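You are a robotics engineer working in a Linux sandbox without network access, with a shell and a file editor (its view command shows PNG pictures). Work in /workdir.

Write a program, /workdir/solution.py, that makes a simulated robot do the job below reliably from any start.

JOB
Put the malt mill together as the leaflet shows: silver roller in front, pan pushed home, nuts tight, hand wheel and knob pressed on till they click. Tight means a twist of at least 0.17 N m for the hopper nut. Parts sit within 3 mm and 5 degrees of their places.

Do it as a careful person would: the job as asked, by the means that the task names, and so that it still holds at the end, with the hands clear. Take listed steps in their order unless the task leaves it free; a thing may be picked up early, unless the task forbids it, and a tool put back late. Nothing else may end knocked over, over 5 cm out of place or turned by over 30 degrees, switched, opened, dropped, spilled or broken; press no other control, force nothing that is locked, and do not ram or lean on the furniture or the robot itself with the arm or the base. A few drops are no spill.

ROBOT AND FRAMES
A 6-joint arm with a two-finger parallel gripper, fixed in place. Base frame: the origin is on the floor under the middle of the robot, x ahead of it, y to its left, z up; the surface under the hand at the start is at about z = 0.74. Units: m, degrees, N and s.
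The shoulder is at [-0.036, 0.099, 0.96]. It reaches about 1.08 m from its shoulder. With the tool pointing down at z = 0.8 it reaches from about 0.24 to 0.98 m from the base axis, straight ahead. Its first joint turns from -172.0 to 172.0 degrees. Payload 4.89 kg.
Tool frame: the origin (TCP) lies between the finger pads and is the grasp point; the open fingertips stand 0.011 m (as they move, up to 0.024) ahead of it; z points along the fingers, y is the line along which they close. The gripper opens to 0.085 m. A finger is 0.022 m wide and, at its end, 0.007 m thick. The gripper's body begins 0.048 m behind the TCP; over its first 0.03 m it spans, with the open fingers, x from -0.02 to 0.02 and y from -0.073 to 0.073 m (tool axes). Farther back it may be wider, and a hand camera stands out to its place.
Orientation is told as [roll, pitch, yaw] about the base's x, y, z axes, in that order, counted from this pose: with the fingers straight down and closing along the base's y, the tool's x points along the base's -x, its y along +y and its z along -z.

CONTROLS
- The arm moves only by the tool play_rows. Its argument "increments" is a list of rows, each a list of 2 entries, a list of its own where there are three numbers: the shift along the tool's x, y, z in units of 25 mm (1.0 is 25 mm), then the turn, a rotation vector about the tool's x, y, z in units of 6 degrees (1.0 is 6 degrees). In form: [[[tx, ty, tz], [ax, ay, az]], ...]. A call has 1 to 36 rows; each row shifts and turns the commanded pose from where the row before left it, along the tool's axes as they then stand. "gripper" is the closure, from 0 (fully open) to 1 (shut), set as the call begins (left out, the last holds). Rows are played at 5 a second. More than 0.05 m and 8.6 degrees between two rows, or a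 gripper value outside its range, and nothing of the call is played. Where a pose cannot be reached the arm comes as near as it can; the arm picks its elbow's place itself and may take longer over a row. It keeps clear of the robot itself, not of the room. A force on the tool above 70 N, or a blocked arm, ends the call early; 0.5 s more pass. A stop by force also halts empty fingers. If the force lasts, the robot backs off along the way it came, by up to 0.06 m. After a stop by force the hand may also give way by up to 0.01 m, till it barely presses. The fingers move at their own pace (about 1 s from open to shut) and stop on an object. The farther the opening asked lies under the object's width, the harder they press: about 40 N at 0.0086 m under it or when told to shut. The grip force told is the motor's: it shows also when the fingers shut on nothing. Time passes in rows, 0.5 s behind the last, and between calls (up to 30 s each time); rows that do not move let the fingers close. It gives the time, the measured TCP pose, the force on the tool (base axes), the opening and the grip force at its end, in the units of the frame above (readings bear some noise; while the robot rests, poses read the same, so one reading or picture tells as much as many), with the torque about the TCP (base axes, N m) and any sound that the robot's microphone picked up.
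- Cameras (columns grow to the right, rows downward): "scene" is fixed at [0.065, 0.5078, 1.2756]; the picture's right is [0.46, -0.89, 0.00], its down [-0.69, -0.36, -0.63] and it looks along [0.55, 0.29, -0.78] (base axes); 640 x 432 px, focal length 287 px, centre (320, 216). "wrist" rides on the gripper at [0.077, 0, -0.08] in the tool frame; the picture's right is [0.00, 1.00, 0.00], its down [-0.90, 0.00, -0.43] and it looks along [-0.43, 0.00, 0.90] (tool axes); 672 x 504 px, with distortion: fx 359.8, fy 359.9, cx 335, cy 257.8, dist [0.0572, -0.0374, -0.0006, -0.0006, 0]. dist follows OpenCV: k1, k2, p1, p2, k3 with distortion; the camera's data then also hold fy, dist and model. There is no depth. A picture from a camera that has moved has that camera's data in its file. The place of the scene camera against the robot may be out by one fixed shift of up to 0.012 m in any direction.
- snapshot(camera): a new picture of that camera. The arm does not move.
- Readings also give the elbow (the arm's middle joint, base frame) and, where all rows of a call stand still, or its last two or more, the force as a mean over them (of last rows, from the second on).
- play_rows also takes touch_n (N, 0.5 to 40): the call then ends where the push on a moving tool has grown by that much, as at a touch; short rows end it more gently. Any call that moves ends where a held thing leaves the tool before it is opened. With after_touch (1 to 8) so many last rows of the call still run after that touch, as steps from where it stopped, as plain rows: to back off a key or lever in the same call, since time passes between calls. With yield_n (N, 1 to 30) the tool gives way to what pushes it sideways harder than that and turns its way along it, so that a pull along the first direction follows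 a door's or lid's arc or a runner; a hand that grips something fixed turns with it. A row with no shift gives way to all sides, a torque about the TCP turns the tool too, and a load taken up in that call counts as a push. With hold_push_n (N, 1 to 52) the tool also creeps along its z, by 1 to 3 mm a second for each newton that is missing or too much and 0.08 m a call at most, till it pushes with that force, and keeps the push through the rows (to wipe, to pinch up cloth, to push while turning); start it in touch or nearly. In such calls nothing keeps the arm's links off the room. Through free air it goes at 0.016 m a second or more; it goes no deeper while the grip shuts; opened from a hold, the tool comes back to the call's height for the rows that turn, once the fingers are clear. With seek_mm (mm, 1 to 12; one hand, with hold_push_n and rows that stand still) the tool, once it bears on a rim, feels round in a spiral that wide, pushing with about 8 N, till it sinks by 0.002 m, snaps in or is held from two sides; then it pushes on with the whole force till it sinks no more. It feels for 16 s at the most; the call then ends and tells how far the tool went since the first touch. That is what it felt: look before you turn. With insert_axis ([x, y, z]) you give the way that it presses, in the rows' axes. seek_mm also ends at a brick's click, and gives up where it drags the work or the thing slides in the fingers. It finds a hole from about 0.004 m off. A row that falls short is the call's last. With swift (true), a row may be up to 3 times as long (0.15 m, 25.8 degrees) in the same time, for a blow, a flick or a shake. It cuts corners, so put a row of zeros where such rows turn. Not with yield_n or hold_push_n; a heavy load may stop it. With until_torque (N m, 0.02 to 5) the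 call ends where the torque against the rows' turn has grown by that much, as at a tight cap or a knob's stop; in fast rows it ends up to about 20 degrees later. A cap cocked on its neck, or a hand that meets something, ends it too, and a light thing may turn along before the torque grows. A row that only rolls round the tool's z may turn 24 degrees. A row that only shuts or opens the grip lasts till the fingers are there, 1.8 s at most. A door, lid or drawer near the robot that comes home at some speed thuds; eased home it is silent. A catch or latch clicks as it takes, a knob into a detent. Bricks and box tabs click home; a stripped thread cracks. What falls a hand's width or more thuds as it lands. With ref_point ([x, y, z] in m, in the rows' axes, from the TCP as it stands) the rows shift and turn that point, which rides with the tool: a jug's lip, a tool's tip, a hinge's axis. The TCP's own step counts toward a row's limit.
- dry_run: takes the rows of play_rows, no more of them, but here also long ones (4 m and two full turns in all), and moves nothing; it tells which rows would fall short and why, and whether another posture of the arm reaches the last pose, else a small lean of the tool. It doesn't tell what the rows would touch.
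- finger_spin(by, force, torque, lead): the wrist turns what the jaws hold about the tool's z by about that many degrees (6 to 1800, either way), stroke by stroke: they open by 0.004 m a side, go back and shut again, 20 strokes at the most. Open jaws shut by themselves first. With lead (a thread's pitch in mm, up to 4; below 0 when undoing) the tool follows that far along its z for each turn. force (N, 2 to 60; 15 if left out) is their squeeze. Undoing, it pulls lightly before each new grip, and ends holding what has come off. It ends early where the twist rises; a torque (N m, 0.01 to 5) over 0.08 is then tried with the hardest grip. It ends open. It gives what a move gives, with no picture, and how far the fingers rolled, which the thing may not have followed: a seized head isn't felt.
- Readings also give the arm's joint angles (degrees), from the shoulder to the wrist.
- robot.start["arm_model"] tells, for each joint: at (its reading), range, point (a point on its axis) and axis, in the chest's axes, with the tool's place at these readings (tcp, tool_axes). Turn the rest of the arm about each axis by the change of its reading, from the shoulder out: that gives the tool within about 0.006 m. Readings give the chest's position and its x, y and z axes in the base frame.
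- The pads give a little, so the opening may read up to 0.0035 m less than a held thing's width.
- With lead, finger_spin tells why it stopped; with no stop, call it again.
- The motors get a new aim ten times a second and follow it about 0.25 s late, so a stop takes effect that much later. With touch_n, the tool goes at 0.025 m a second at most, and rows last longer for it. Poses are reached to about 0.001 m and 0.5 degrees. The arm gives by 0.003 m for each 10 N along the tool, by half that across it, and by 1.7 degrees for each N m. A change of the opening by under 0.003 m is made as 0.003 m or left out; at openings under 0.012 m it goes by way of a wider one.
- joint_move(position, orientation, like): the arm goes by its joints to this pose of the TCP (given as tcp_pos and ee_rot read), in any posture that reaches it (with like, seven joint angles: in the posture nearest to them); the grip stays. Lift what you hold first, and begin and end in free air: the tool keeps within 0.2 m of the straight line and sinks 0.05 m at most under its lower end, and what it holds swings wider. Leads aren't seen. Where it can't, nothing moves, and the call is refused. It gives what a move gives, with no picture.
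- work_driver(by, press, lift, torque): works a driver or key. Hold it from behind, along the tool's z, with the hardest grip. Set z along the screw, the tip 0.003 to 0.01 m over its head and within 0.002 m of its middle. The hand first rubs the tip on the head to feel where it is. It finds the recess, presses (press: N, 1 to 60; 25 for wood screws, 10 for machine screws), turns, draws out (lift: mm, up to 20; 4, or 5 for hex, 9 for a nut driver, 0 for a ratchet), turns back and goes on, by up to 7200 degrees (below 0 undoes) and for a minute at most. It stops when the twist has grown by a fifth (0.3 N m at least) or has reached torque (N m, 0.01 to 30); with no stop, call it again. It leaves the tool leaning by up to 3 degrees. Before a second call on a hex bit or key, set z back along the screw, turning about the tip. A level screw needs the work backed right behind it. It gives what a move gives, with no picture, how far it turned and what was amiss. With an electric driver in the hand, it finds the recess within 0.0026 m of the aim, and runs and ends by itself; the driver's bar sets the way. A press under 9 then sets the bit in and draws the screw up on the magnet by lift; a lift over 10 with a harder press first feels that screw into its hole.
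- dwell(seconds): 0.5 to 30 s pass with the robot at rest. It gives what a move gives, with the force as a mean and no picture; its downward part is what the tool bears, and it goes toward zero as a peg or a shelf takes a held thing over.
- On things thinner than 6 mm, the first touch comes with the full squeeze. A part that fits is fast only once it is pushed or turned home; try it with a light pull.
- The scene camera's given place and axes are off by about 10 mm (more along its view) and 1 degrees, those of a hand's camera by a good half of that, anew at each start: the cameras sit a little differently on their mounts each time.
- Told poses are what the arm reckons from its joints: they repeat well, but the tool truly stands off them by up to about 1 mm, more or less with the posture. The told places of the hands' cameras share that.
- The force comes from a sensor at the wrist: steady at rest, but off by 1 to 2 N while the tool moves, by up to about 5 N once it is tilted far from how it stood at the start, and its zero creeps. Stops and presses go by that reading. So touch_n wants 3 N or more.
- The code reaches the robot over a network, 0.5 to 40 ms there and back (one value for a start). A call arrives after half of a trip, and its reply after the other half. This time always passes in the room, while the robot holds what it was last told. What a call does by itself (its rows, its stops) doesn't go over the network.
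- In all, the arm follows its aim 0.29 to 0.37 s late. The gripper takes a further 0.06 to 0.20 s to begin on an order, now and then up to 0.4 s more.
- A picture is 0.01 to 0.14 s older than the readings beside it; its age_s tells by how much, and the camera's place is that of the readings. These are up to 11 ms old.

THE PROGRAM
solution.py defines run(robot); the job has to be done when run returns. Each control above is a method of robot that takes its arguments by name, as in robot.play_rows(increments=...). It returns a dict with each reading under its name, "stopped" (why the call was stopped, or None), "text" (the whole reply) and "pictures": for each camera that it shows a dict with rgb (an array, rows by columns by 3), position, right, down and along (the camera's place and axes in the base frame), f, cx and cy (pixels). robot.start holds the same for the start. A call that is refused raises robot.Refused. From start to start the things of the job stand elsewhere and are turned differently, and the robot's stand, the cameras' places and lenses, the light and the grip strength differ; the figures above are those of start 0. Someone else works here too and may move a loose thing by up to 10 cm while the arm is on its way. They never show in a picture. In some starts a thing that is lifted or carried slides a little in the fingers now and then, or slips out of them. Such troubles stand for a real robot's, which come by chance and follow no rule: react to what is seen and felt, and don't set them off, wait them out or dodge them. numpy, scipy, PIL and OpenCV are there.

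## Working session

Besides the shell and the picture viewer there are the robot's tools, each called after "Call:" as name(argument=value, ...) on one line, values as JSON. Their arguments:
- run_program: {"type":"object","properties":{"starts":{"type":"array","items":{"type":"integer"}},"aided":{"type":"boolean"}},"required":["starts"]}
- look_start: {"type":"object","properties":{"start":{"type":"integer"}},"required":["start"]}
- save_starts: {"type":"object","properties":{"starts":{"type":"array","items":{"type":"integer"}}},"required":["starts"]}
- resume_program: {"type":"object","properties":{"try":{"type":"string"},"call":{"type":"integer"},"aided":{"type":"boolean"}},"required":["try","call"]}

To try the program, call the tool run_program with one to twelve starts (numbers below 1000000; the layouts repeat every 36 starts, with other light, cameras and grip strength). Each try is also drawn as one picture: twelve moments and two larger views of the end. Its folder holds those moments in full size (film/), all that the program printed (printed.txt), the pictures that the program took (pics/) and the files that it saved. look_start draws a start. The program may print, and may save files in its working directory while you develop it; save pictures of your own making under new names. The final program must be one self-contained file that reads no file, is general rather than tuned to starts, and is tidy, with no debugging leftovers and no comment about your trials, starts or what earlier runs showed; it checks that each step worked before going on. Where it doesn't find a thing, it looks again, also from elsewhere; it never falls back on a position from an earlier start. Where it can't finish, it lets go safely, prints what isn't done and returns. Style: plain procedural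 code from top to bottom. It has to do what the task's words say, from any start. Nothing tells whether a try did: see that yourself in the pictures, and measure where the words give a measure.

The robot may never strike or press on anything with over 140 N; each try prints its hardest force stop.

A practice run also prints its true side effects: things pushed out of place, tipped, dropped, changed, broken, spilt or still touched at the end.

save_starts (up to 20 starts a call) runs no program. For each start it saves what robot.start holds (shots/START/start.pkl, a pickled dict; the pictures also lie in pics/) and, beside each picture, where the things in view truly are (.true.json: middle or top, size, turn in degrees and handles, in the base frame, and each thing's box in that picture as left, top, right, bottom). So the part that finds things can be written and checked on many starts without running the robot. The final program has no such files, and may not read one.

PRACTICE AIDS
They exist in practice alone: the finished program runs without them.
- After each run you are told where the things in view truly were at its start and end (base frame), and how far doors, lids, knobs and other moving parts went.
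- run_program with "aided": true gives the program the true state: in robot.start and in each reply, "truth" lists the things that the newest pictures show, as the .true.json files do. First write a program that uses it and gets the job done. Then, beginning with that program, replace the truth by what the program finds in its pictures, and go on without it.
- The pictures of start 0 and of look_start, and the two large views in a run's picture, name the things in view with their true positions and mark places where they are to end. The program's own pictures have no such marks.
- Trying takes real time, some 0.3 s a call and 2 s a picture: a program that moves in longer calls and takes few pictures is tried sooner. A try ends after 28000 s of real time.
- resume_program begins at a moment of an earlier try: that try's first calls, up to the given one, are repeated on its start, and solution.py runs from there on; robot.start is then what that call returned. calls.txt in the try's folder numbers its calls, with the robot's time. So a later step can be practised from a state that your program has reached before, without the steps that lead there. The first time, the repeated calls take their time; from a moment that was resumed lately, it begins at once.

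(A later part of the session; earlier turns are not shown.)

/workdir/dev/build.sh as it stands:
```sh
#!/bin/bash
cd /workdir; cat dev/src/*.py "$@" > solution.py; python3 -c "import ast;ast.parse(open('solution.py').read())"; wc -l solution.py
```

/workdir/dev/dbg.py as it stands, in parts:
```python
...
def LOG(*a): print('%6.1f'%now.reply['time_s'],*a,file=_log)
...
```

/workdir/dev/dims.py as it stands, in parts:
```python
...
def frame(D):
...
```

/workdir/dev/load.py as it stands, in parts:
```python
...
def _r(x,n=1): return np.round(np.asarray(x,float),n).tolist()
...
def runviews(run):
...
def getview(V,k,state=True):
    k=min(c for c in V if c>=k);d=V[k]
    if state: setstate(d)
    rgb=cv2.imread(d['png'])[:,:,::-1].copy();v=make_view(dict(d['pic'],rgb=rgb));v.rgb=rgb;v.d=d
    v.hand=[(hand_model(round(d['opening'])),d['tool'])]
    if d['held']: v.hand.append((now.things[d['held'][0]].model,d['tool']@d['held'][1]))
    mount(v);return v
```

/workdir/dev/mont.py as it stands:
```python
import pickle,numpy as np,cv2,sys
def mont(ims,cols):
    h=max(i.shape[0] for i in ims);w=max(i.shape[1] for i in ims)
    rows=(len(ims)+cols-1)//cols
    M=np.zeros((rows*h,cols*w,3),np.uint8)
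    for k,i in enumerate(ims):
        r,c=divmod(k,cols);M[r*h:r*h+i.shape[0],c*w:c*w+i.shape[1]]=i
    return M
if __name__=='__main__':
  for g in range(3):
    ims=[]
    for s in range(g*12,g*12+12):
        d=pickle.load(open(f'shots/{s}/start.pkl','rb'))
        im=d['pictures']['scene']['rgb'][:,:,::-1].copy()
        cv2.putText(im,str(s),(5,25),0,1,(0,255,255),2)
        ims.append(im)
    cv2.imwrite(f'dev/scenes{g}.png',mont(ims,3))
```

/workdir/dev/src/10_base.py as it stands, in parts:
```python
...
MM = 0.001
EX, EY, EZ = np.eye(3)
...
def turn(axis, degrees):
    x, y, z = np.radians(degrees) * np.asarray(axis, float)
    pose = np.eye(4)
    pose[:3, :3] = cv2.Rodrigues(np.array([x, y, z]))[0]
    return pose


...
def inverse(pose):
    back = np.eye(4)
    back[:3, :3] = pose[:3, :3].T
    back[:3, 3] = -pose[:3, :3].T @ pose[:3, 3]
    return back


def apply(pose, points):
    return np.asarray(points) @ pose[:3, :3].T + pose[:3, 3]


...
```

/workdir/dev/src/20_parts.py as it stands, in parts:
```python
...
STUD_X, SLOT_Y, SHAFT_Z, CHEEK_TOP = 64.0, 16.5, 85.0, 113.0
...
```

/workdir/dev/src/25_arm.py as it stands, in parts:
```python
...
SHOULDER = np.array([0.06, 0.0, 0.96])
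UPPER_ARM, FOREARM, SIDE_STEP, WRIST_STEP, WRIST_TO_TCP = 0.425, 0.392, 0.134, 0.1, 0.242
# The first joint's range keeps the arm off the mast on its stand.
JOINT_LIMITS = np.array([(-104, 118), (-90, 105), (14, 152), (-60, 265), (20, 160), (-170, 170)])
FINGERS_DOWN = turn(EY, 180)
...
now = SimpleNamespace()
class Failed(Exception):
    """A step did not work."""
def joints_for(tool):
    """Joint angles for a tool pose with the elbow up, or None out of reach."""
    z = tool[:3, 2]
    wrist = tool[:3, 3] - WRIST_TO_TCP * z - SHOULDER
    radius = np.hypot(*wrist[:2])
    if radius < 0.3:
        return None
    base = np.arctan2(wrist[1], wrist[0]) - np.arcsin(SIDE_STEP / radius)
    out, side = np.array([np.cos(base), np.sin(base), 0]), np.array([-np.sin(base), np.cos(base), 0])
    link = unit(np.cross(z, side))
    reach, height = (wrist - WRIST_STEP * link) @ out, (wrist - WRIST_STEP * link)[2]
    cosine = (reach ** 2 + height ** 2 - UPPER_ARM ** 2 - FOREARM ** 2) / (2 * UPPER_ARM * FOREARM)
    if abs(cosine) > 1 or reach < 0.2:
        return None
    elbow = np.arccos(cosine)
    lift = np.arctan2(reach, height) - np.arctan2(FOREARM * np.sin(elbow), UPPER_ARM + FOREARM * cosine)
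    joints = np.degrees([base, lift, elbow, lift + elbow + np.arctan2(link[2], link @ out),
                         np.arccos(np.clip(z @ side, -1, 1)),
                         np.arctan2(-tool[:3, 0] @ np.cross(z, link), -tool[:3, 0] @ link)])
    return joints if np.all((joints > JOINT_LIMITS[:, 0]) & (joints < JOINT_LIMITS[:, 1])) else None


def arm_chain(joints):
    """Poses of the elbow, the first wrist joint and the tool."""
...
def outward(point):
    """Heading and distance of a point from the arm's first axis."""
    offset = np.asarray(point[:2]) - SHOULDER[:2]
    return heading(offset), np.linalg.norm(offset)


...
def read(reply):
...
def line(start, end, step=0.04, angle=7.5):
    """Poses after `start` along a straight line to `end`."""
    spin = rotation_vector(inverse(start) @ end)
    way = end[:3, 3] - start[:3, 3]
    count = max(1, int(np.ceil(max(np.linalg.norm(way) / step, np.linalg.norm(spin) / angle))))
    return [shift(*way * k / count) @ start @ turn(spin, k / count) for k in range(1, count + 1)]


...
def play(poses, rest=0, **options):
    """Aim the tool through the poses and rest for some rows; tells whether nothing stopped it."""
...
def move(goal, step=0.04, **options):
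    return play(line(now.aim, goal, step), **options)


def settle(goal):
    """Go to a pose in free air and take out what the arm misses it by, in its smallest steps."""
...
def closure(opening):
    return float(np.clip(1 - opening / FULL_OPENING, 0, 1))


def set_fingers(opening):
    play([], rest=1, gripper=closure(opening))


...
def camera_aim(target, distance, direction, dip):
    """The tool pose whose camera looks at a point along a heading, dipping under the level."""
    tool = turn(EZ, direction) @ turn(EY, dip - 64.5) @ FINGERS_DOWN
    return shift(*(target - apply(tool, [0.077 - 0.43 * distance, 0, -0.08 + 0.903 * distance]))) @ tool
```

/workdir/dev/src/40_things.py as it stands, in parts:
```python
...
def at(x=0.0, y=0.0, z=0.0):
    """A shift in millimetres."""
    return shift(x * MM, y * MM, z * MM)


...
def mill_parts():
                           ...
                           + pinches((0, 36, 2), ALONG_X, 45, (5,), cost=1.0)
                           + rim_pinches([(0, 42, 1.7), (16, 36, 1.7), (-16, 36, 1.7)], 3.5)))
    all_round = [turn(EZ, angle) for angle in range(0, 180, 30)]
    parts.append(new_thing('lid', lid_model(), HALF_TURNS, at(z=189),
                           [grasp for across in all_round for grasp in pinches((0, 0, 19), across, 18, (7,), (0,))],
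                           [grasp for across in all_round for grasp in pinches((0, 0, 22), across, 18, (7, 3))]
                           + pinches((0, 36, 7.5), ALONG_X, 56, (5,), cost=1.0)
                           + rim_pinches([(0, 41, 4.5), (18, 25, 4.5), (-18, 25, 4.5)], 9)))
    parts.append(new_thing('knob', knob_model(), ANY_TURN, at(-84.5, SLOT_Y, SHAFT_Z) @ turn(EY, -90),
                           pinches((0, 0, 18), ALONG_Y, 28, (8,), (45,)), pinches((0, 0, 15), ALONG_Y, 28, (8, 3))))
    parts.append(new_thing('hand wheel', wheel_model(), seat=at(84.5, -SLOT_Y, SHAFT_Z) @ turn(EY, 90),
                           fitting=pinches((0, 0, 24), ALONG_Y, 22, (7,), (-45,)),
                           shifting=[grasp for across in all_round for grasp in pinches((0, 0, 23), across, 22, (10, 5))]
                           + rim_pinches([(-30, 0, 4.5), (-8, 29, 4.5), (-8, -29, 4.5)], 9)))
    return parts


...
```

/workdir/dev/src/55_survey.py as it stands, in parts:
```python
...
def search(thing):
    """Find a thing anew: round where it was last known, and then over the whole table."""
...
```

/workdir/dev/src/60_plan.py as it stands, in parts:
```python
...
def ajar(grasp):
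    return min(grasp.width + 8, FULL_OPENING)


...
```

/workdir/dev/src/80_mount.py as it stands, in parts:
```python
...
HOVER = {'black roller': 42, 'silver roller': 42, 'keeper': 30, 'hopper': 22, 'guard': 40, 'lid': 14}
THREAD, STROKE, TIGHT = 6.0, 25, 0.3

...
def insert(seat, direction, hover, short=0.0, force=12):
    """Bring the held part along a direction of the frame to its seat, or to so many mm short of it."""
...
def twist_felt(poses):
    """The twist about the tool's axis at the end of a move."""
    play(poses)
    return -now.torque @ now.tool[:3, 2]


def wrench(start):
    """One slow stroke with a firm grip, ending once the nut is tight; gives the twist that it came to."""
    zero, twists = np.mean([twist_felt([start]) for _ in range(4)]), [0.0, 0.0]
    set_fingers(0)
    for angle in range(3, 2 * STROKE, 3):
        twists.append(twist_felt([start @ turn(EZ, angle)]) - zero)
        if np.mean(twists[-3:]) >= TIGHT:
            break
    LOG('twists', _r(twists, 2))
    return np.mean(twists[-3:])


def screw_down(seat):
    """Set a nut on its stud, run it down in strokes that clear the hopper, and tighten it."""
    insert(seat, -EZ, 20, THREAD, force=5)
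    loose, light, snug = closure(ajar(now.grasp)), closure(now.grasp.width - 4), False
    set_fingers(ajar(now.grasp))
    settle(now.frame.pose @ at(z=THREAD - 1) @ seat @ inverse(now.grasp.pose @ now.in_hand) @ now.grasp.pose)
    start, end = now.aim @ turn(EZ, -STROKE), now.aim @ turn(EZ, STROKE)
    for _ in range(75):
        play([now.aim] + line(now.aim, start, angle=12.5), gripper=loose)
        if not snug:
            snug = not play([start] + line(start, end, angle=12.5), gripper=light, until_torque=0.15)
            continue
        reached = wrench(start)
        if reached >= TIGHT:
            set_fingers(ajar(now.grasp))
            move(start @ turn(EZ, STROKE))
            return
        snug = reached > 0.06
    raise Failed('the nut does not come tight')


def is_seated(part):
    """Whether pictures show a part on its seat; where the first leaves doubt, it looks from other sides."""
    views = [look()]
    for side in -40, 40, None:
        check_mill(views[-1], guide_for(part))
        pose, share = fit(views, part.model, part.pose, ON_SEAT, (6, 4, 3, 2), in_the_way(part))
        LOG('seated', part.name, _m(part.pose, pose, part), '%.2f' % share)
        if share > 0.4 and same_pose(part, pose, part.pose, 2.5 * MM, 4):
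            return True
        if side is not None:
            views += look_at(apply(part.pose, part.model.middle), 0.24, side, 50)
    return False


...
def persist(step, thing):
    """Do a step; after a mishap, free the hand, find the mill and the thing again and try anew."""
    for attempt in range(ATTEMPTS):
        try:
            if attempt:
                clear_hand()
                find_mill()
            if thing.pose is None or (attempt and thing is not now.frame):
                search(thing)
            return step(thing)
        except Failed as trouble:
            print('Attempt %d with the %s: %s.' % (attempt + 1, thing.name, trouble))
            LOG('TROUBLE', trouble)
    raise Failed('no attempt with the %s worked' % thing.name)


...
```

```bash
cd /workdir
grep -h twists runs/029*/log.txt | sed 's/, / /g; s/0\.0 0\.0 //' | cut -c14-140; grep -h 'out of reach' runs/029*/log.txt | cut -c1-250; cat > dev/stat.py <<'E'
import re,glob,sys,collections,numpy as np
S=collections.defaultdict(list);W=collections.defaultdict(list)
for f in sorted(sum([glob.glob('/workdir/runs/%s*/log.txt'%r) for r in sys.argv[1:]],[])):
    last=None
    for l in open(f):
        m=re.search(r'way \[(.*)\]',l)
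        if m: last=eval(m.group(1))
        m=re.search(r'seated ([a-z ]+) \[(.*)\] ([\d.]+)',l)
        if m: S[m.group(1)].append(list(eval(m.group(2)))+[float(m.group(3))]); W[m.group(1)].append(last)
np.set_printoptions(precision=1,suppress=True,linewidth=170)
for k in S:
    a=np.array(S[k]);w=np.array(W[k]);print('%-13s'%k,len(a),'mean',a[:,:3].mean(0),'sd',a[:,:3].std(0),'share>=%.2f'%a[:,6].min(),'way',w.mean(0),w.std(0))
E
python3 dev/stat.py 029; cat > dev/t9.py <<'E'
exec(open('/workdir/dev/load.py').read())
V=runviews('029_start6')
for k in sorted(V):
  if 180<k<196:
    v=getview(V,k)
    J=joints_for(now.tool)
    print(v.d['calls'],'tool',_r(now.tool[:3,3],3),_r(now.tool[:3,2],2),'J',None if J is None else (_r(J,0),[_r(p[:3,3],2) for p in arm_chain(J)[:2]]))
p=[t.pose for t in now.things if t.name=='nut']
v=getview(V,184);p=[t.pose for t in now.things if t.name=='nut' and t.pose is not None]
for q in p:
  for side,dip in ((-45, 58), (0, 72), (45, 58)):
    pt=np.r_[q[:2,3],0.77];t=camera_aim(pt,0.36,outward(pt)[0]+side,dip);J=joints_for(t);print(_r(q[:2,3],2),side,_r(t[:3,3],2),None if J is None else _r(J,0))
E
python3 dev/t9.py
```

```text
 [0.18 0.17 0.18 0.18 0.24 0.25 0.32 0.33 0.36]
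 [0.15 0.19 0.19 0.26 0.29 0.31 0.32]
 [0.22 0.21 0.29 0.27 0.31 0.34]
 [0.13 0.1 0.14 0.13 0.14 0.19 0.23 0.25 0.29 0.3 0.32]
 [0.12 0.13 0.16 0.18 0.19 0.22 0.26 0.29 0.31 0.38]
 [0.18 0.19 0.24 0.29 0.31 0.37]
 [0.16 0.14 0.18 0.17 0.2 0.24 0.28 0.31 0.31 0.36]
 [0.12 0.13 0.16 0.16 0.19 0.26 0.3 0.27 0.36]
 [0.17 0.17 0.18 0.23 0.24 0.27 0.25 0.3 0.29 0.27 0.28 0.29 0.39]
 [0.13 0.17 0.15 0.21 0.2 0.23 0.25 0.31 0.31 0.35]
 [0.17 0.19 0.18 0.2 0.21 0.24 0.25 0.3 0.3 0.36]
 [0.16 0.19 0.2 0.22 0.21 0.26 0.28 0.19 0.22 0.12 0.31 0.33 0.32]
 [0.11 0.15 0.19 0.19 0.19 0.25 0.27 0.28 0.35]
 [0.12 0.11 0.16 0.21 0.21 0.25 0.26 0.3 0.35]
 [0.16 0.15 0.2 0.19 0.26 0.18 0.26 0.27 0.22 0.34 0.35]
 [0.15 0.19 0.2 0.2 0.23 0.21 0.28 0.23 0.18 0.36 0.16 0.33 0.39 0.39]
 [0.12 0.13 0.13 0.14 0.2 0.24 0.24 0.26 0.35 0.33]
 [0.1 0.09 0.17 0.17 0.21 0.19 0.23 0.26 0.33 0.33]
 [0.19 0.23 0.22 0.23 0.22 0.26 0.24 0.19 0.18 0.23 0.24 0.3 0.31 0.37]
 [0.16 0.19 0.2 0.23 0.27 0.27 0.3 0.28 0.23 0.22 0.22 0.23 0.16 0.19 0.16 0.24]
 [0.17 0.15 0.16 0.26 0.34 0.36]
 [0.16 0.19 0.22 0.25 0.27 0.31 0.36]
 [0.19 0.23 0.26 0.27 0.32 0.32]
 [0.18 0.19 0.24 0.26 0.25 0.21 0.13 0.17 0.31 0.3 0.35]
 [0.17 0.21 0.21 0.27 0.3 0.31 0.33]
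 351.7 #187 10 {} F [0.5, 0.4, 0.2] w 85.1  {'out of reach, approached as far as the arm can': "row 7 (row 7: the arm would meet the robot's body; short by 0.025 m and 4.0 degrees)"}
pan           12 mean [-0.  -0.   0.7] sd [0.6 0.3 0.6] share>=0.61 way [ 0.1  0.2 -0.6] [0.5 0.4 0.5]
black roller  12 mean [ 0.2  0.1 -0.1] sd [0.5 0.1 0.2] share>=0.64 way [ 0.2 -0.2  0.1] [0.5 0.3 0.4]
silver roller 12 mean [-0.2 -0.1  0.7] sd [0.4 0.2 0.3] share>=0.93 way [-0.   0.2 -0.4] [0.4 0.4 0.2]
keeper        24 mean [ 0.1 -0.2  0.8] sd [0.4 0.3 0.2] share>=0.87 way [ 0.  -0.1  0. ] [0.5 0.2 0.3]
hopper        12 mean [-0.2 -0.1  0.1] sd [0.5 0.5 0.2] share>=0.86 way [-0.1 -0.4  0. ] [0.4 0.4 0.2]
nut           24 mean [-0.5  0.1  0.6] sd [0.1 0.1 0.2] share>=0.73 way [-0.   0.  -6.2] [0.6 0.2 0.4]
guard         12 mean [ 0.1  0.2 -0.4] sd [0.4 0.3 0.3] share>=0.76 way [-0.1 -0.1  0.3] [0.4 0.3 0.2]
lid           12 mean [ 0.3 -0.1 -0.4] sd [0.5 0.5 0.3] share>=0.85 way [ 0.1 -0.2  0.2] [0.3 0.4 0.3]
knob          12 mean [ 0.6 -0.   1.3] sd [0.3 0.3 0.2] share>=0.73 way [ 1.5  0.2 -0.7] [0.4 0.2 0.3]
hand wheel    14 mean [-0.3 -0.2  1.1] sd [0.2 0.4 0.8] share>=0.71 way [-0.8  0.1 -0.7] [1.1 0.3 0.4]
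182 tool [0.211, 0.409, 0.773] [-0.0, -0.0, -1.0] J ([52.0, 19.0, 134.0, 152.0, 90.0, -2.0], [[0.14, 0.11, 1.36], [0.26, 0.25, 1.02]])
186 tool [0.336, 0.513, 0.966] [0.11, 0.22, -0.97] J ([47.0, 10.0, 111.0, 135.0, 86.0, -15.0], [[0.11, 0.05, 1.38], [0.34, 0.3, 1.18]])
189 tool [0.196, 0.366, 1.023] [-0.05, -0.12, -0.99] J ([51.0, -10.0, 116.0, 98.0, 92.0, -19.0], [[0.01, -0.06, 1.38], [0.25, 0.23, 1.28]])
191 tool [0.256, 0.313, 1.004] [-0.05, 0.1, -0.99] J ([32.0, -20.0, 127.0, 108.0, 84.0, -82.0], [[-0.06, -0.08, 1.36], [0.25, 0.12, 1.24]])
193 tool [0.284, 0.362, 0.842] [0.0, 0.0, -1.0] J ([40.0, 7.0, 133.0, 139.0, 90.0, -3.0], [[0.1, 0.03, 1.38], [0.29, 0.2, 1.08]])
[0.21, 0.41] -45 [0.12, 0.36, 1.0] [63.0, -20.0, 128.0, 114.0, 94.0, 38.0]
[0.21, 0.41] 0 [0.2, 0.37, 1.02] [51.0, -10.0, 116.0, 98.0, 92.0, -18.0]
[0.21, 0.41] 45 [0.26, 0.31, 1.0] [32.0, -20.0, 127.0, 108.0, 84.0, -82.0]
[0.29, 0.47] -45 [0.19, 0.44, 1.0] [59.0, -6.0, 118.0, 117.0, 94.0, 39.0]
[0.29, 0.47] 0 [0.27, 0.43, 1.02] [49.0, 2.0, 104.0, 99.0, 92.0, -15.0]
[0.29, 0.47] 45 [0.32, 0.37, 1.0] [34.0, -6.0, 117.0, 113.0, 84.0, -75.0]
```

```bash
cd /workdir && cat > dev/sub.py <<'E'
def sub(p,a,b):
    p='/workdir/dev/src/'+p; s=open(p).read(); assert a in s,(p,a); open(p,'w').write(s.replace(a,b))
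def between(p,a,b,new):
    p='/workdir/dev/src/'+p; s=open(p).read(); i=s.index(a); j=s.index(b,i) if b else len(s); open(p,'w').write(s[:i]+new+s[j:])
E
python3 - <<'E'
exec(open('dev/sub.py').read())
sub('25_arm.py','''# The first joint's range keeps the arm off the mast on its stand.
''','''MAST = np.array([-0.1, -0.18, 0.0])
''')
sub('25_arm.py','''    joints = np.degrees([base, lift''','''    at_elbow = (SHOULDER + UPPER_ARM * np.sin(lift) * out - MAST)[:2]
    if min(np.linalg.norm(at_elbow + way * side[:2]) for way in (0, 0.07, SIDE_STEP)) < 0.125:
        return None
    joints = np.degrees([base, lift''')
sub('25_arm.py','with the elbow up, or None out of reach.',"with the elbow up and clear of the stand's mast, or None.")
sub('40_things.py','at(-84.5, SLOT_Y','at(-85, SLOT_Y')
sub('40_things.py','at(84.5, -SLOT_Y','at(85, -SLOT_Y')
between('80_mount.py','def wrench','def is_seated','''def wrench(start):
    """One slow stroke with a firm grip, ending once the nut is tight; gives the twist that it came to."""
    zero, twists, most = np.mean([twist_felt([start]) for _ in range(4)]), [0.0, 0.0], 0.0
    set_fingers(0)
    for angle in range(3, 2 * STROKE, 3):
        twists.append(twist_felt([start @ turn(EZ, angle)]) - zero)
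        most = max(most, np.mean(twists[-3:]))
        if most >= TIGHT:
            break
    LOG('twists', _r(twists, 2))
    return most


def screw_down(seat):
    """Set a nut on its stud, run it down in strokes that clear the hopper, and tighten it."""
    insert(seat, -EZ, 20, THREAD, force=5)
    loose, light, snug, twists = closure(ajar(now.grasp)), closure(now.grasp.width - 4), False, []
    set_fingers(ajar(now.grasp))
    settle(now.frame.pose @ at(z=THREAD - 1) @ seat @ inverse(now.grasp.pose @ now.in_hand) @ now.grasp.pose)
    start, end = now.aim @ turn(EZ, -STROKE), now.aim @ turn(EZ, STROKE)
    for _ in range(75):
        play([now.aim] + line(now.aim, start, angle=12.5), gripper=loose)
        if not snug:
            snug = not play([start] + line(start, end, angle=12.5), gripper=light, until_torque=0.15)
            continue
        twists.append(wrench(start))
        snug = twists[-1] > 0.06
        if twists[-1] >= TIGHT or sum(twist > TIGHT_ENOUGH for twist in twists) == 3:
            set_fingers(ajar(now.grasp))
            move(start @ turn(EZ, STROKE))
            return
    raise Failed('the nut does not come tight')


''')
sub('80_mount.py','THREAD, STROKE, TIGHT = 6.0, 25, 0.3','THREAD, STROKE = 6.0, 25\n# Twists in N m: the aim, and what will do where the fingers slide round the nut before that.\nTIGHT, TIGHT_ENOUGH = 0.3, 0.22')
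sub('80_mount.py','pose, part.pose, 2.5 * MM, 4)','pose, part.pose, 3 * MM, 4)')
sub('80_mount.py',"LOG('TROUBLE', trouble)","LOG('TROUBLE', thing.name, _r(apply(inverse(now.frame.pose), now.tool[:3, 3]) / MM, 0), str(trouble).replace('the arm was stopped on its way: stopped', ''))")
E
dev/build.sh dev/dbg.py
```

```text
1856 solution.py
```

Call:
run_program(starts=[10,11,13,14,15,16,18,20,21,22,23,24])

```text
start 10: the program ran to its end; ended at 1253 s after 633 calls; force stops 0; side effects: none; picture: runs/030_start10/film.png
truly, at the start (base frame, m): mill frame middle [0.607, 0.517, 0.808], turned -118.0 degrees; grist pan middle [0.346, 0.572, 0.761], turned -47.0 degrees; drive roller middle [0.787, 0.367, 0.762], turned -141.0 degrees; idle roller middle [0.836, 0.436, 0.762], turned -141.0 degrees; bearing keeper middle [0.476, 0.346, 0.755], turned -140.0 degrees; bearing keeper middle [0.644, 0.306, 0.755], turned -16.0 degrees; malt hopper middle [0.471, 0.709, 0.777], turned 89.0 degrees; finger guard middle [0.244, 0.623, 0.751], turned 167.0 degrees; hopper lid middle [0.165, 0.901, 0.753], turned -52.0 degrees; hopper nut middle [0.416, 0.474, 0.752], turned -82.0 degrees; hopper nut middle [0.448, 0.414, 0.752], turned 88.0 degrees; hand wheel middle [0.744, 0.236, 0.76], turned 112.0 degrees; roller knob middle [0.307, 0.804, 0.753], turned 168.0 degrees
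truly, at the end (base frame, m): mill frame middle [0.567, 0.477, 0.808], turned -46.0 degrees; grist pan middle [0.556, 0.467, 0.773], turned -46.0 degrees; drive roller middle [0.564, 0.457, 0.825], turned 44.0 degrees; idle roller middle [0.57, 0.497, 0.825], turned -136.0 degrees; bearing keeper middle [0.612, 0.431, 0.846], turned -46.0 degrees; bearing keeper middle [0.523, 0.523, 0.846], turned -46.0 degrees; malt hopper middle [0.568, 0.477, 0.898], turned 134.0 degrees; hopper lid middle [0.568, 0.477, 0.942], turned -47.0 degrees; hopper nut middle [0.523, 0.523, 0.877], turned 165.0 degrees; hopper nut middle [0.612, 0.43, 0.877], turned 148.0 degrees; hand wheel middle [0.744, 0.236, 0.76], turned 112.0 degrees; roller knob middle [0.537, 0.971, 0.754], turned 131.0 degrees
Attempt 1 with the keeper: the keeper is not between the fingers.
Attempt 1 with the knob: the arm was stopped on its way: stopped in row 4: the held thing left the tool; the commanded pose is now the measured one.
Attempt 2 with the knob: the fingers missed the knob.
Attempt 3 with the knob: the arm was stopped on its way: stopped in row 6: the held thing left the tool; the commanded pose is now the measured one.
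Attempt 4 with the knob: the knob is not between the fingers.
Attempt 5 with the knob: the knob does not click.
Attempt 6 with the knob: the arm was stopped on its way: stopped in row 14: the held thing left the tool; the commanded pose is now the measured one.
Attempt 7 with the knob: the hand cannot get at the knob.
Stopped: no attempt with the knob worked.
Not fitted: knob, hand wheel.

start 11: the program ran to its end; ended at 1027 s after 526 calls; force stops 0; side effects: none; picture: runs/030_start11/film.png
truly, at the start (base frame, m): mill frame middle [0.441, 0.595, 0.808], turned 45.0 degrees; grist pan middle [0.256, 0.495, 0.761], turned -45.0 degrees; drive roller middle [0.678, 0.273, 0.762], turned -118.0 degrees; idle roller middle [0.696, 0.356, 0.762], turned -118.0 degrees; bearing keeper middle [0.514, 0.391, 0.755], turned -144.0 degrees; bearing keeper middle [0.605, 0.508, 0.755], turned -116.0 degrees; malt hopper middle [0.347, 0.806, 0.777], turned 89.0 degrees; finger guard middle [0.249, 0.647, 0.751], turned 77.0 degrees; hopper lid middle [0.015, 0.776, 0.753], turned 87.0 degrees; hopper nut middle [0.324, 0.473, 0.752], turned 151.0 degrees; hopper nut middle [0.309, 0.419, 0.752], turned 105.0 degrees; hand wheel middle [0.535, 0.191, 0.76], turned 40.0 degrees; roller knob middle [0.236, 0.906, 0.753], turned 116.0 degrees
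truly, at the end (base frame, m): mill frame middle [0.441, 0.595, 0.808], turned -33.0 degrees; grist pan middle [0.432, 0.582, 0.773], turned -33.0 degrees; drive roller middle [0.441, 0.575, 0.825], turned 57.0 degrees; idle roller middle [0.441, 0.614, 0.825], turned -123.0 degrees; bearing keeper middle [0.495, 0.56, 0.846], turned -33.0 degrees; bearing keeper middle [0.387, 0.63, 0.846], turned 147.0 degrees; malt hopper middle [0.441, 0.595, 0.898], turned 147.0 degrees; hopper lid middle [0.441, 0.595, 0.942], turned -33.0 degrees; hopper nut middle [0.495, 0.56, 0.877], turned -142.0 degrees; hopper nut middle [0.387, 0.629, 0.877], turned 4.0 degrees; hand wheel middle [0.52, 0.524, 0.825], turned -126.0 degrees; roller knob middle [0.368, 0.661, 0.825], turned -123.0 degrees
Attempt 1 with the hopper: the hopper is not between the fingers.
The mill is assembled.

start 13: the program ran to its end; ended at 1009 s after 524 calls; force stops 0; side effects: none; picture: runs/030_start13/film.png
truly, at the start (base frame, m): mill frame middle [0.467, 0.639, 0.808], turned -58.0 degrees; grist pan middle [0.29, 0.625, 0.761], turned -135.0 degrees; drive roller middle [0.726, 0.357, 0.762], turned -158.0 degrees; idle roller middle [0.793, 0.409, 0.762], turned -158.0 degrees; bearing keeper middle [0.691, 0.635, 0.755], turned 172.0 degrees; bearing keeper middle [0.637, 0.494, 0.755], turned 82.0 degrees; malt hopper middle [0.464, 0.906, 0.777], turned -51.0 degrees; finger guard middle [0.276, 0.803, 0.751], turned -48.0 degrees; hopper lid middle [0.082, 0.866, 0.753], turned 102.0 degrees; hopper nut middle [0.411, 0.501, 0.752], turned 150.0 degrees; hopper nut middle [0.529, 0.395, 0.752], turned -128.0 degrees; hand wheel middle [0.577,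 0.304, 0.76], turned 31.0 degrees; roller knob middle [0.212, 0.836, 0.753], turned 136.0 degrees
truly, at the end (base frame, m): mill frame middle [0.467, 0.639, 0.808], turned -58.0 degrees; grist pan middle [0.454, 0.631, 0.773], turned -58.0 degrees; drive roller middle [0.458, 0.621, 0.825], turned 32.0 degrees; idle roller middle [0.475, 0.656, 0.825], turned -148.0 degrees; bearing keeper middle [0.5, 0.585, 0.846], turned 122.0 degrees; bearing keeper middle [0.433, 0.693, 0.846], turned 122.0 degrees; malt hopper middle [0.467, 0.639, 0.898], turned -58.0 degrees; hopper lid middle [0.466, 0.637, 0.942], turned 122.0 degrees; hopper nut middle [0.501, 0.584, 0.877], turned -157.0 degrees; hopper nut middle [0.433, 0.693, 0.877], turned 108.0 degrees; hand wheel middle [0.508, 0.541, 0.825], turned 36.0 degrees; roller knob middle [0.43, 0.73, 0.825], turned -148.0 degrees
Attempt 1 with the pan: the pan is not where it was.
The mill is assembled.

start 14: the program ran to its end; ended at 899 s after 500 calls; force stops 0; side effects: none; picture: runs/030_start14/film.png
truly, at the start (base frame, m): mill frame middle [0.528, 0.554, 0.808], turned -136.0 degrees; grist pan middle [0.244, 0.504, 0.761], turned -50.0 degrees; drive roller middle [0.668, 0.374, 0.762], turned -136.0 degrees; idle roller middle [0.711, 0.447, 0.762], turned -136.0 degrees; bearing keeper middle [0.4, 0.451, 0.755], turned 82.0 degrees; bearing keeper middle [0.37, 0.545, 0.755], turned -132.0 degrees; malt hopper middle [0.361, 0.757, 0.777], turned 0.0 degrees; finger guard middle [0.178, 0.774, 0.751], turned 114.0 degrees; hopper lid middle [0.006, 0.851, 0.753], turned -28.0 degrees; hopper nut middle [0.329, 0.615, 0.752], turned -127.0 degrees; hopper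 nut middle [0.346, 0.375, 0.752], turned 100.0 degrees; hand wheel middle [0.572, 0.22, 0.76], turned -58.0 degrees; roller knob middle [0.073, 0.722, 0.753], turned 82.0 degrees
truly, at the end (base frame, m): mill frame middle [0.507, 0.555, 0.808], turned -54.0 degrees; grist pan middle [0.495, 0.546, 0.773], turned -54.0 degrees; drive roller middle [0.5, 0.536, 0.825], turned 36.0 degrees; idle roller middle [0.514, 0.573, 0.825], turned -144.0 degrees; bearing keeper middle [0.545, 0.504, 0.846], turned 126.0 degrees; bearing keeper middle [0.469, 0.606, 0.846], turned -54.0 degrees; malt hopper middle [0.506, 0.555, 0.898], turned -54.0 degrees; hopper lid middle [0.51, 0.558, 0.946], turned -53.0 degrees; hopper nut middle [0.469, 0.606, 0.877], turned 92.0 degrees; hopper nut middle [0.545, 0.503, 0.877], turned 155.0 degrees; hand wheel middle [0.555, 0.461, 0.825], turned -144.0 degrees; roller knob middle [0.463, 0.643, 0.825], turned 36.0 degrees
The mill is assembled.

start 15: the program ran to its end; ended at 1070 s after 584 calls; force stops 0; side effects: none; picture: runs/030_start15/film.png
truly, at the start (base frame, m): mill frame middle [0.454, 0.622, 0.808], turned -40.0 degrees; grist pan middle [0.24, 0.627, 0.761], turned -54.0 degrees; drive roller middle [0.603, 0.403, 0.762], turned -118.0 degrees; idle roller middle [0.621, 0.486, 0.762], turned -118.0 degrees; bearing keeper middle [0.385, 0.316, 0.755], turned -117.0 degrees; bearing keeper middle [0.299, 0.518, 0.755], turned 61.0 degrees; malt hopper middle [0.326, 0.776, 0.777], turned 148.0 degrees; finger guard middle [0.168, 0.724, 0.751], turned -160.0 degrees; hopper lid middle [-0.051, 0.805, 0.753], turned -121.0 degrees; hopper nut middle [0.256, 0.443, 0.752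], turned 155.0 degrees; hopper nut middle [0.314, 0.377, 0.752], turned 78.0 degrees; hand wheel middle [0.554, 0.283, 0.76], turned -42.0 degrees; roller knob middle [0.117, 0.805, 0.753], turned 165.0 degrees
truly, at the end (base frame, m): mill frame middle [0.454, 0.622, 0.808], turned -40.0 degrees; grist pan middle [0.445, 0.61, 0.773], turned -40.0 degrees; drive roller middle [0.451, 0.603, 0.825], turned 50.0 degrees; idle roller middle [0.456, 0.642, 0.825], turned -130.0 degrees; bearing keeper middle [0.502, 0.582, 0.846], turned -40.0 degrees; bearing keeper middle [0.405, 0.664, 0.846], turned 140.0 degrees; malt hopper middle [0.454, 0.622, 0.898], turned 140.0 degrees; hopper lid middle [0.454, 0.622, 0.942], turned 141.0 degrees; hopper nut middle [0.405, 0.663, 0.877], turned 29.0 degrees; hopper nut middle [0.503, 0.581, 0.877], turned 143.0 degrees; hand wheel middle [0.523, 0.543, 0.825], turned -131.0 degrees; roller knob middle [0.39, 0.697, 0.825], turned 50.0 degrees; roller rest middle [0.612, 0.445, 0.745], turned -28.0 degrees
Attempt 1 with the keeper: the arm was stopped on its way: stopped in row 4: the held thing left the tool; the commanded pose is now the measured one.
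Attempt 2 with the keeper: the keeper slipped out of the fingers.
Attempt 1 with the keeper: the arm was stopped on its way: stopped in row 1: the held thing left the tool; the commanded pose is now the measured one.
Attempt 1 with the hopper: the arm was stopped on its way: stopped in row 5: the held thing left the tool; the commanded pose is now the measured one.
The mill is assembled.

start 16: the program ran to its end; ended at 117 s after 50 calls; force stops 0; side effects: none; picture: runs/030_start16/film.png
truly, at the start (base frame, m): mill frame middle [0.537, 0.645, 0.808], turned -54.0 degrees; grist pan middle [0.25, 0.663, 0.761], turned 11.0 degrees; drive roller middle [0.665, 0.411, 0.762], turned -152.0 degrees; idle roller middle [0.726, 0.47, 0.762], turned -152.0 degrees; bearing keeper middle [0.674, 0.6, 0.755], turned 149.0 degrees; bearing keeper middle [0.51, 0.417, 0.755], turned -124.0 degrees; malt hopper middle [0.305, 0.938, 0.777], turned 83.0 degrees; finger guard middle [0.44, 0.547, 0.751], turned -136.0 degrees; hopper lid middle [0.414, 0.754, 0.753], turned 53.0 degrees; hopper nut middle [0.309, 0.563, 0.752], turned 119.0 degrees; hopper nut middle [0.348, 0.475, 0.752], turned 154.0 degrees; hand wheel middle [0.602, 0.3, 0.76], turned -19.0 degrees; roller knob middle [0.075, 0.815, 0.753], turned -127.0 degrees
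truly, at the end (base frame, m): mill frame middle [0.537, 0.645, 0.808], turned -54.0 degrees; grist pan middle [0.25, 0.663, 0.761], turned 11.0 degrees; drive roller middle [0.665, 0.411, 0.762], turned -152.0 degrees; idle roller middle [0.726, 0.47, 0.762], turned -152.0 degrees; bearing keeper middle [0.674, 0.6, 0.755], turned 149.0 degrees; bearing keeper middle [0.51, 0.417, 0.755], turned -124.0 degrees; malt hopper middle [0.305, 0.938, 0.777], turned 83.0 degrees; finger guard middle [0.44, 0.547, 0.751], turned -136.0 degrees; hopper lid middle [0.414, 0.754, 0.753], turned 53.0 degrees; hopper nut middle [0.309, 0.563, 0.752], turned 119.0 degrees; hopper nut middle [0.348, 0.475, 0.752], turned 154.0 degrees; hand wheel middle [0.602, 0.3, 0.76], turned -19.0 degrees; roller knob middle [0.075, 0.815, 0.753], turned -127.0 degrees
Attempt 1 with the frame: there is no room to turn the frame.
Attempt 2 with the frame: there is no room to turn the frame.
Attempt 3 with the frame: there is no room to turn the frame.
Attempt 4 with the frame: there is no room to turn the frame.
Attempt 5 with the frame: there is no room to turn the frame.
Attempt 6 with the frame: there is no room to turn the frame.
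Attempt 7 with the frame: there is no room to turn the frame.
Stopped: no attempt with the frame worked.
Not fitted: pan, black roller, silver roller, keeper, keeper, hopper, nut, nut, guard, lid, knob, hand wheel.

start 18: the program ran to its end; ended at 1052 s after 557 calls; force stops 0; side effects: none; picture: runs/030_start18/film.png
truly, at the start (base frame, m): mill frame middle [0.543, 0.479, 0.808], turned 143.0 degrees; grist pan middle [0.393, 0.595, 0.761], turned -111.0 degrees; drive roller middle [0.727, 0.366, 0.762], turned -129.0 degrees; idle roller middle [0.761, 0.444, 0.762], turned -129.0 degrees; bearing keeper middle [0.635, 0.579, 0.755], turned 10.0 degrees; bearing keeper middle [0.665, 0.303, 0.755], turned 133.0 degrees; malt hopper middle [0.502, 0.775, 0.777], turned -12.0 degrees; finger guard middle [0.216, 0.662, 0.751], turned 114.0 degrees; hopper lid middle [0.287, 0.915, 0.753], turned -137.0 degrees; hopper nut middle [0.349, 0.52, 0.752], turned -143.0 degrees; hopper nut middle [0.369, 0.415, 0.752], turned 71.0 degrees; hand wheel middle [0.64, 0.172, 0.76], turned -55.0 degrees; roller knob middle [0.267, 0.783, 0.753], turned -169.0 degrees
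truly, at the end (base frame, m): mill frame middle [0.544, 0.48, 0.808], turned -46.0 degrees; grist pan middle [0.534, 0.469, 0.773], turned -46.0 degrees; drive roller middle [0.539, 0.46, 0.825], turned 44.0 degrees; idle roller middle [0.548, 0.499, 0.825], turned -136.0 degrees; bearing keeper middle [0.5, 0.525, 0.846], turned -46.0 degrees; bearing keeper middle [0.588, 0.434, 0.846], turned 134.0 degrees; malt hopper middle [0.544, 0.479, 0.898], turned -46.0 degrees; hopper lid middle [0.544, 0.48, 0.942], turned 134.0 degrees; hopper nut middle [0.499, 0.525, 0.877], turned 98.0 degrees; hopper nut middle [0.589, 0.434, 0.877], turned 130.0 degrees; hand wheel middle [0.605, 0.394, 0.825], turned -136.0 degrees; roller knob middle [0.488, 0.561, 0.825], turned -136.0 degrees
Attempt 1 with the black roller: the black roller is not where it was.
The mill is assembled.

start 20: the program ran to its end; ended at 976 s after 522 calls; force stops 0; side effects: none; picture: runs/030_start20/film.png
truly, at the start (base frame, m): mill frame middle [0.488, 0.583, 0.808], turned 57.0 degrees; grist pan middle [0.313, 0.641, 0.761], turned 132.0 degrees; drive roller middle [0.643, 0.384, 0.762], turned -158.0 degrees; idle roller middle [0.71, 0.436, 0.762], turned -158.0 degrees; bearing keeper middle [0.302, 0.394, 0.755], turned -164.0 degrees; bearing keeper middle [0.469, 0.339, 0.755], turned -173.0 degrees; malt hopper middle [0.36, 0.857, 0.777], turned 94.0 degrees; finger guard middle [0.209, 0.725, 0.751], turned 39.0 degrees; hopper lid middle [0.037, 0.787, 0.753], turned 103.0 degrees; hopper nut middle [0.278, 0.539, 0.752], turned -156.0 degrees; hopper nut middle [0.393, 0.399, 0.752], turned 54.0 degrees; hand wheel middle [0.73, 0.234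, 0.76], turned -54.0 degrees; roller knob middle [0.124, 0.711, 0.753], turned 49.0 degrees
truly, at the end (base frame, m): mill frame middle [0.469, 0.562, 0.808], turned -35.0 degrees; grist pan middle [0.46, 0.55, 0.773], turned -35.0 degrees; drive roller middle [0.468, 0.543, 0.825], turned 54.0 degrees; idle roller middle [0.47, 0.581, 0.825], turned -126.0 degrees; bearing keeper middle [0.417, 0.6, 0.846], turned 145.0 degrees; bearing keeper middle [0.521, 0.526, 0.846], turned 145.0 degrees; malt hopper middle [0.47, 0.562, 0.898], turned 144.0 degrees; hopper lid middle [0.47, 0.562, 0.942], turned -36.0 degrees; hopper nut middle [0.417, 0.599, 0.877], turned 75.0 degrees; hopper nut middle [0.521, 0.525, 0.877], turned 130.0 degrees; hand wheel middle [0.544, 0.488, 0.825], turned -127.0 degrees; roller knob middle [0.4, 0.632, 0.825], turned 54.0 degrees; roller rest middle [0.677, 0.41, 0.745], turned -68.0 degrees
The mill is assembled.

start 21: the program ran to its end; ended at 1026 s after 576 calls; force stops 0; side effects: none; picture: runs/030_start21/film.png
truly, at the start (base frame, m): mill frame middle [0.522, 0.679, 0.808], turned -54.0 degrees; grist pan middle [0.327, 0.636, 0.761], turned -29.0 degrees; drive roller middle [0.713, 0.37, 0.762], turned -119.0 degrees; idle roller middle [0.733, 0.452, 0.762], turned -119.0 degrees; bearing keeper middle [0.218, 0.574, 0.755], turned -135.0 degrees; bearing keeper middle [0.419, 0.594, 0.755], turned -123.0 degrees; malt hopper middle [0.455, 0.918, 0.777], turned -66.0 degrees; finger guard middle [0.096, 0.929, 0.751], turned 22.0 degrees; hopper lid middle [0.209, 0.816, 0.753], turned -56.0 degrees; hopper nut middle [0.367, 0.523, 0.752], turned 120.0 degrees; hopper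 nut middle [0.396, 0.456, 0.752], turned 96.0 degrees; hand wheel middle [0.636, 0.286, 0.76], turned 57.0 degrees; roller knob middle [0.376, 0.83, 0.753], turned 0.0 degrees
truly, at the end (base frame, m): mill frame middle [0.541, 0.539, 0.808], turned -27.0 degrees; grist pan middle [0.534, 0.526, 0.773], turned -27.0 degrees; drive roller middle [0.543, 0.52, 0.825], turned 63.0 degrees; idle roller middle [0.539, 0.559, 0.825], turned -117.0 degrees; bearing keeper middle [0.485, 0.569, 0.846], turned 153.0 degrees; bearing keeper middle [0.598, 0.51, 0.846], turned -27.0 degrees; malt hopper middle [0.542, 0.539, 0.898], turned -27.0 degrees; hopper lid middle [0.543, 0.54, 0.942], turned -27.0 degrees; hopper nut middle [0.484, 0.568, 0.877], turned 9.0 degrees; hopper nut middle [0.598, 0.51, 0.877], turned 171.0 degrees; hand wheel middle [0.627, 0.478, 0.825], turned -118.0 degrees; roller knob middle [0.462, 0.598, 0.825], turned -117.0 degrees
The mill is assembled.

start 22: the program ran to its end; ended at 992 s after 549 calls; force stops 0; side effects: none; picture: runs/030_start22/film.png
truly, at the start (base frame, m): mill frame middle [0.549, 0.566, 0.808], turned -36.0 degrees; grist pan middle [0.424, 0.656, 0.761], turned -32.0 degrees; drive roller middle [0.747, 0.436, 0.762], turned -130.0 degrees; idle roller middle [0.781, 0.514, 0.762], turned -130.0 degrees; bearing keeper middle [0.461, 0.379, 0.755], turned 158.0 degrees; bearing keeper middle [0.619, 0.196, 0.755], turned -169.0 degrees; malt hopper middle [0.571, 0.789, 0.777], turned -22.0 degrees; finger guard middle [0.413, 0.918, 0.751], turned 30.0 degrees; hopper lid middle [0.217, 0.801, 0.753], turned 156.0 degrees; hopper nut middle [0.385, 0.549, 0.752], turned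 123.0 degrees; hopper nut middle [0.356, 0.506, 0.752], turned 128.0 degrees; hand wheel middle [0.648, 0.295, 0.76], turned -54.0 degrees; roller knob middle [0.354, 0.755, 0.753], turned 124.0 degrees
truly, at the end (base frame, m): mill frame middle [0.549, 0.566, 0.808], turned -36.0 degrees; grist pan middle [0.541, 0.553, 0.773], turned -36.0 degrees; drive roller middle [0.548, 0.546, 0.825], turned 54.0 degrees; idle roller middle [0.55, 0.585, 0.825], turned -126.0 degrees; bearing keeper middle [0.498, 0.604, 0.846], turned 144.0 degrees; bearing keeper middle [0.601, 0.529, 0.846], turned -36.0 degrees; malt hopper middle [0.549, 0.565, 0.898], turned -36.0 degrees; hopper lid middle [0.548, 0.565, 0.942], turned 145.0 degrees; hopper nut middle [0.497, 0.603, 0.877], turned 5.0 degrees; hopper nut middle [0.601, 0.528, 0.877], turned -165.0 degrees; hand wheel middle [0.624, 0.491, 0.825], turned 55.0 degrees; roller knob middle [0.48, 0.636, 0.825], turned -126.0 degrees
The mill is assembled.

start 23: the program ran to its end; ended at 949 s after 510 calls; force stops 0; side effects: none; picture: runs/030_start23/film.png
truly, at the start (base frame, m): mill frame middle [0.534, 0.47, 0.808], turned -76.0 degrees; grist pan middle [0.209, 0.477, 0.761], turned -47.0 degrees; drive roller middle [0.651, 0.241, 0.762], turned -133.0 degrees; idle roller middle [0.69, 0.316, 0.762], turned -133.0 degrees; bearing keeper middle [0.46, 0.302, 0.755], turned 52.0 degrees; bearing keeper middle [0.357, 0.262, 0.755], turned -124.0 degrees; malt hopper middle [0.305, 0.646, 0.777], turned -60.0 degrees; finger guard middle [0.158, 0.732, 0.751], turned 52.0 degrees; hopper lid middle [0.044, 0.672, 0.753], turned 9.0 degrees; hopper nut middle [0.312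, 0.333, 0.752], turned 172.0 degrees; hopper nut middle [0.336, 0.437, 0.752], turned 166.0 degrees; hand wheel middle [0.523, 0.168, 0.76], turned -166.0 degrees; roller knob middle [0.127, 0.567, 0.753], turned 114.0 degrees
truly, at the end (base frame, m): mill frame middle [0.534, 0.469, 0.808], turned -45.0 degrees; grist pan middle [0.523, 0.458, 0.773], turned -45.0 degrees; drive roller middle [0.53, 0.451, 0.825], turned 45.0 degrees; idle roller middle [0.538, 0.489, 0.825], turned -135.0 degrees; bearing keeper middle [0.579, 0.424, 0.846], turned 135.0 degrees; bearing keeper middle [0.489, 0.515, 0.846], turned -45.0 degrees; malt hopper middle [0.534, 0.469, 0.898], turned -45.0 degrees; hopper lid middle [0.534, 0.47, 0.942], turned -45.0 degrees; hopper nut middle [0.579, 0.424, 0.877], turned -117.0 degrees; hopper nut middle [0.488, 0.515, 0.877], turned 50.0 degrees; hand wheel middle [0.596, 0.385, 0.825], turned 47.0 degrees; roller knob middle [0.476, 0.55, 0.825], turned 45.0 degrees; roller rest middle [0.671, 0.279, 0.745], turned -43.0 degrees
The mill is assembled.

start 24: the program ran to its end; ended at 740 s after 407 calls; force stops 0; side effects: none; picture: runs/030_start24/film.png
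truly, at the start (base frame, m): mill frame middle [0.56, 0.56, 0.808], turned -45.0 degrees; grist pan middle [0.321, 0.594, 0.761], turned 150.0 degrees; drive roller middle [0.709, 0.386, 0.762], turned -146.0 degrees; idle roller middle [0.763, 0.452, 0.762], turned -146.0 degrees; bearing keeper middle [0.506, 0.397, 0.755], turned -54.0 degrees; bearing keeper middle [0.565, 0.341, 0.755], turned -18.0 degrees; malt hopper middle [0.481, 0.77, 0.777], turned 54.0 degrees; finger guard middle [0.221, 0.65, 0.751], turned -136.0 degrees; hopper lid middle [0.149, 0.785, 0.753], turned 136.0 degrees; hopper nut middle [0.412, 0.53, 0.752], turned -136.0 degrees; hopper nut middle [0.461, 0.45, 0.752], turned -146.0 degrees; hand wheel middle [0.665, 0.247, 0.76], turned 8.0 degrees; roller knob middle [0.3, 0.697, 0.753], turned -1.0 degrees
truly, at the end (base frame, m): mill frame middle [0.56, 0.56, 0.808], turned -45.0 degrees; grist pan middle [0.549, 0.55, 0.773], turned -45.0 degrees; drive roller middle [0.556, 0.539, 0.825], turned 45.0 degrees; idle roller middle [0.563, 0.579, 0.825], turned -135.0 degrees; bearing keeper middle [0.604, 0.514, 0.846], turned -45.0 degrees; bearing keeper middle [0.516, 0.605, 0.846], turned -45.0 degrees; malt hopper middle [0.561, 0.559, 0.898], turned 135.0 degrees; finger guard middle [0.221, 0.65, 0.751], turned -136.0 degrees; hopper lid middle [0.149, 0.785, 0.753], turned 136.0 degrees; hopper nut middle [0.515, 0.605, 0.877], turned 100.0 degrees; hopper nut middle [0.43, 0.429, 0.752], turned 125.0 degrees; hand wheel middle [0.665, 0.247, 0.76], turned 8.0 degrees; roller knob middle [0.3, 0.697, 0.753], turned -1.0 degrees
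Attempt 1 with the nut: the nut slipped out of the fingers.
Attempt 2 with the nut: the arm was stopped on its way: stopped in row 5: the held thing left the tool; the commanded pose is now the measured one.
Attempt 3 with the nut: the nut is not where it was.
Attempt 4 with the nut: the nut is not between the fingers.
Attempt 5 with the nut: the nut is not between the fingers.
Attempt 6 with the nut: the nut is not between the fingers.
Attempt 7 with the nut: the nut is not in the fingers as it was taken.
Stopped: no attempt with the nut worked.
Not fitted: nut, guard, lid, knob, hand wheel.
```

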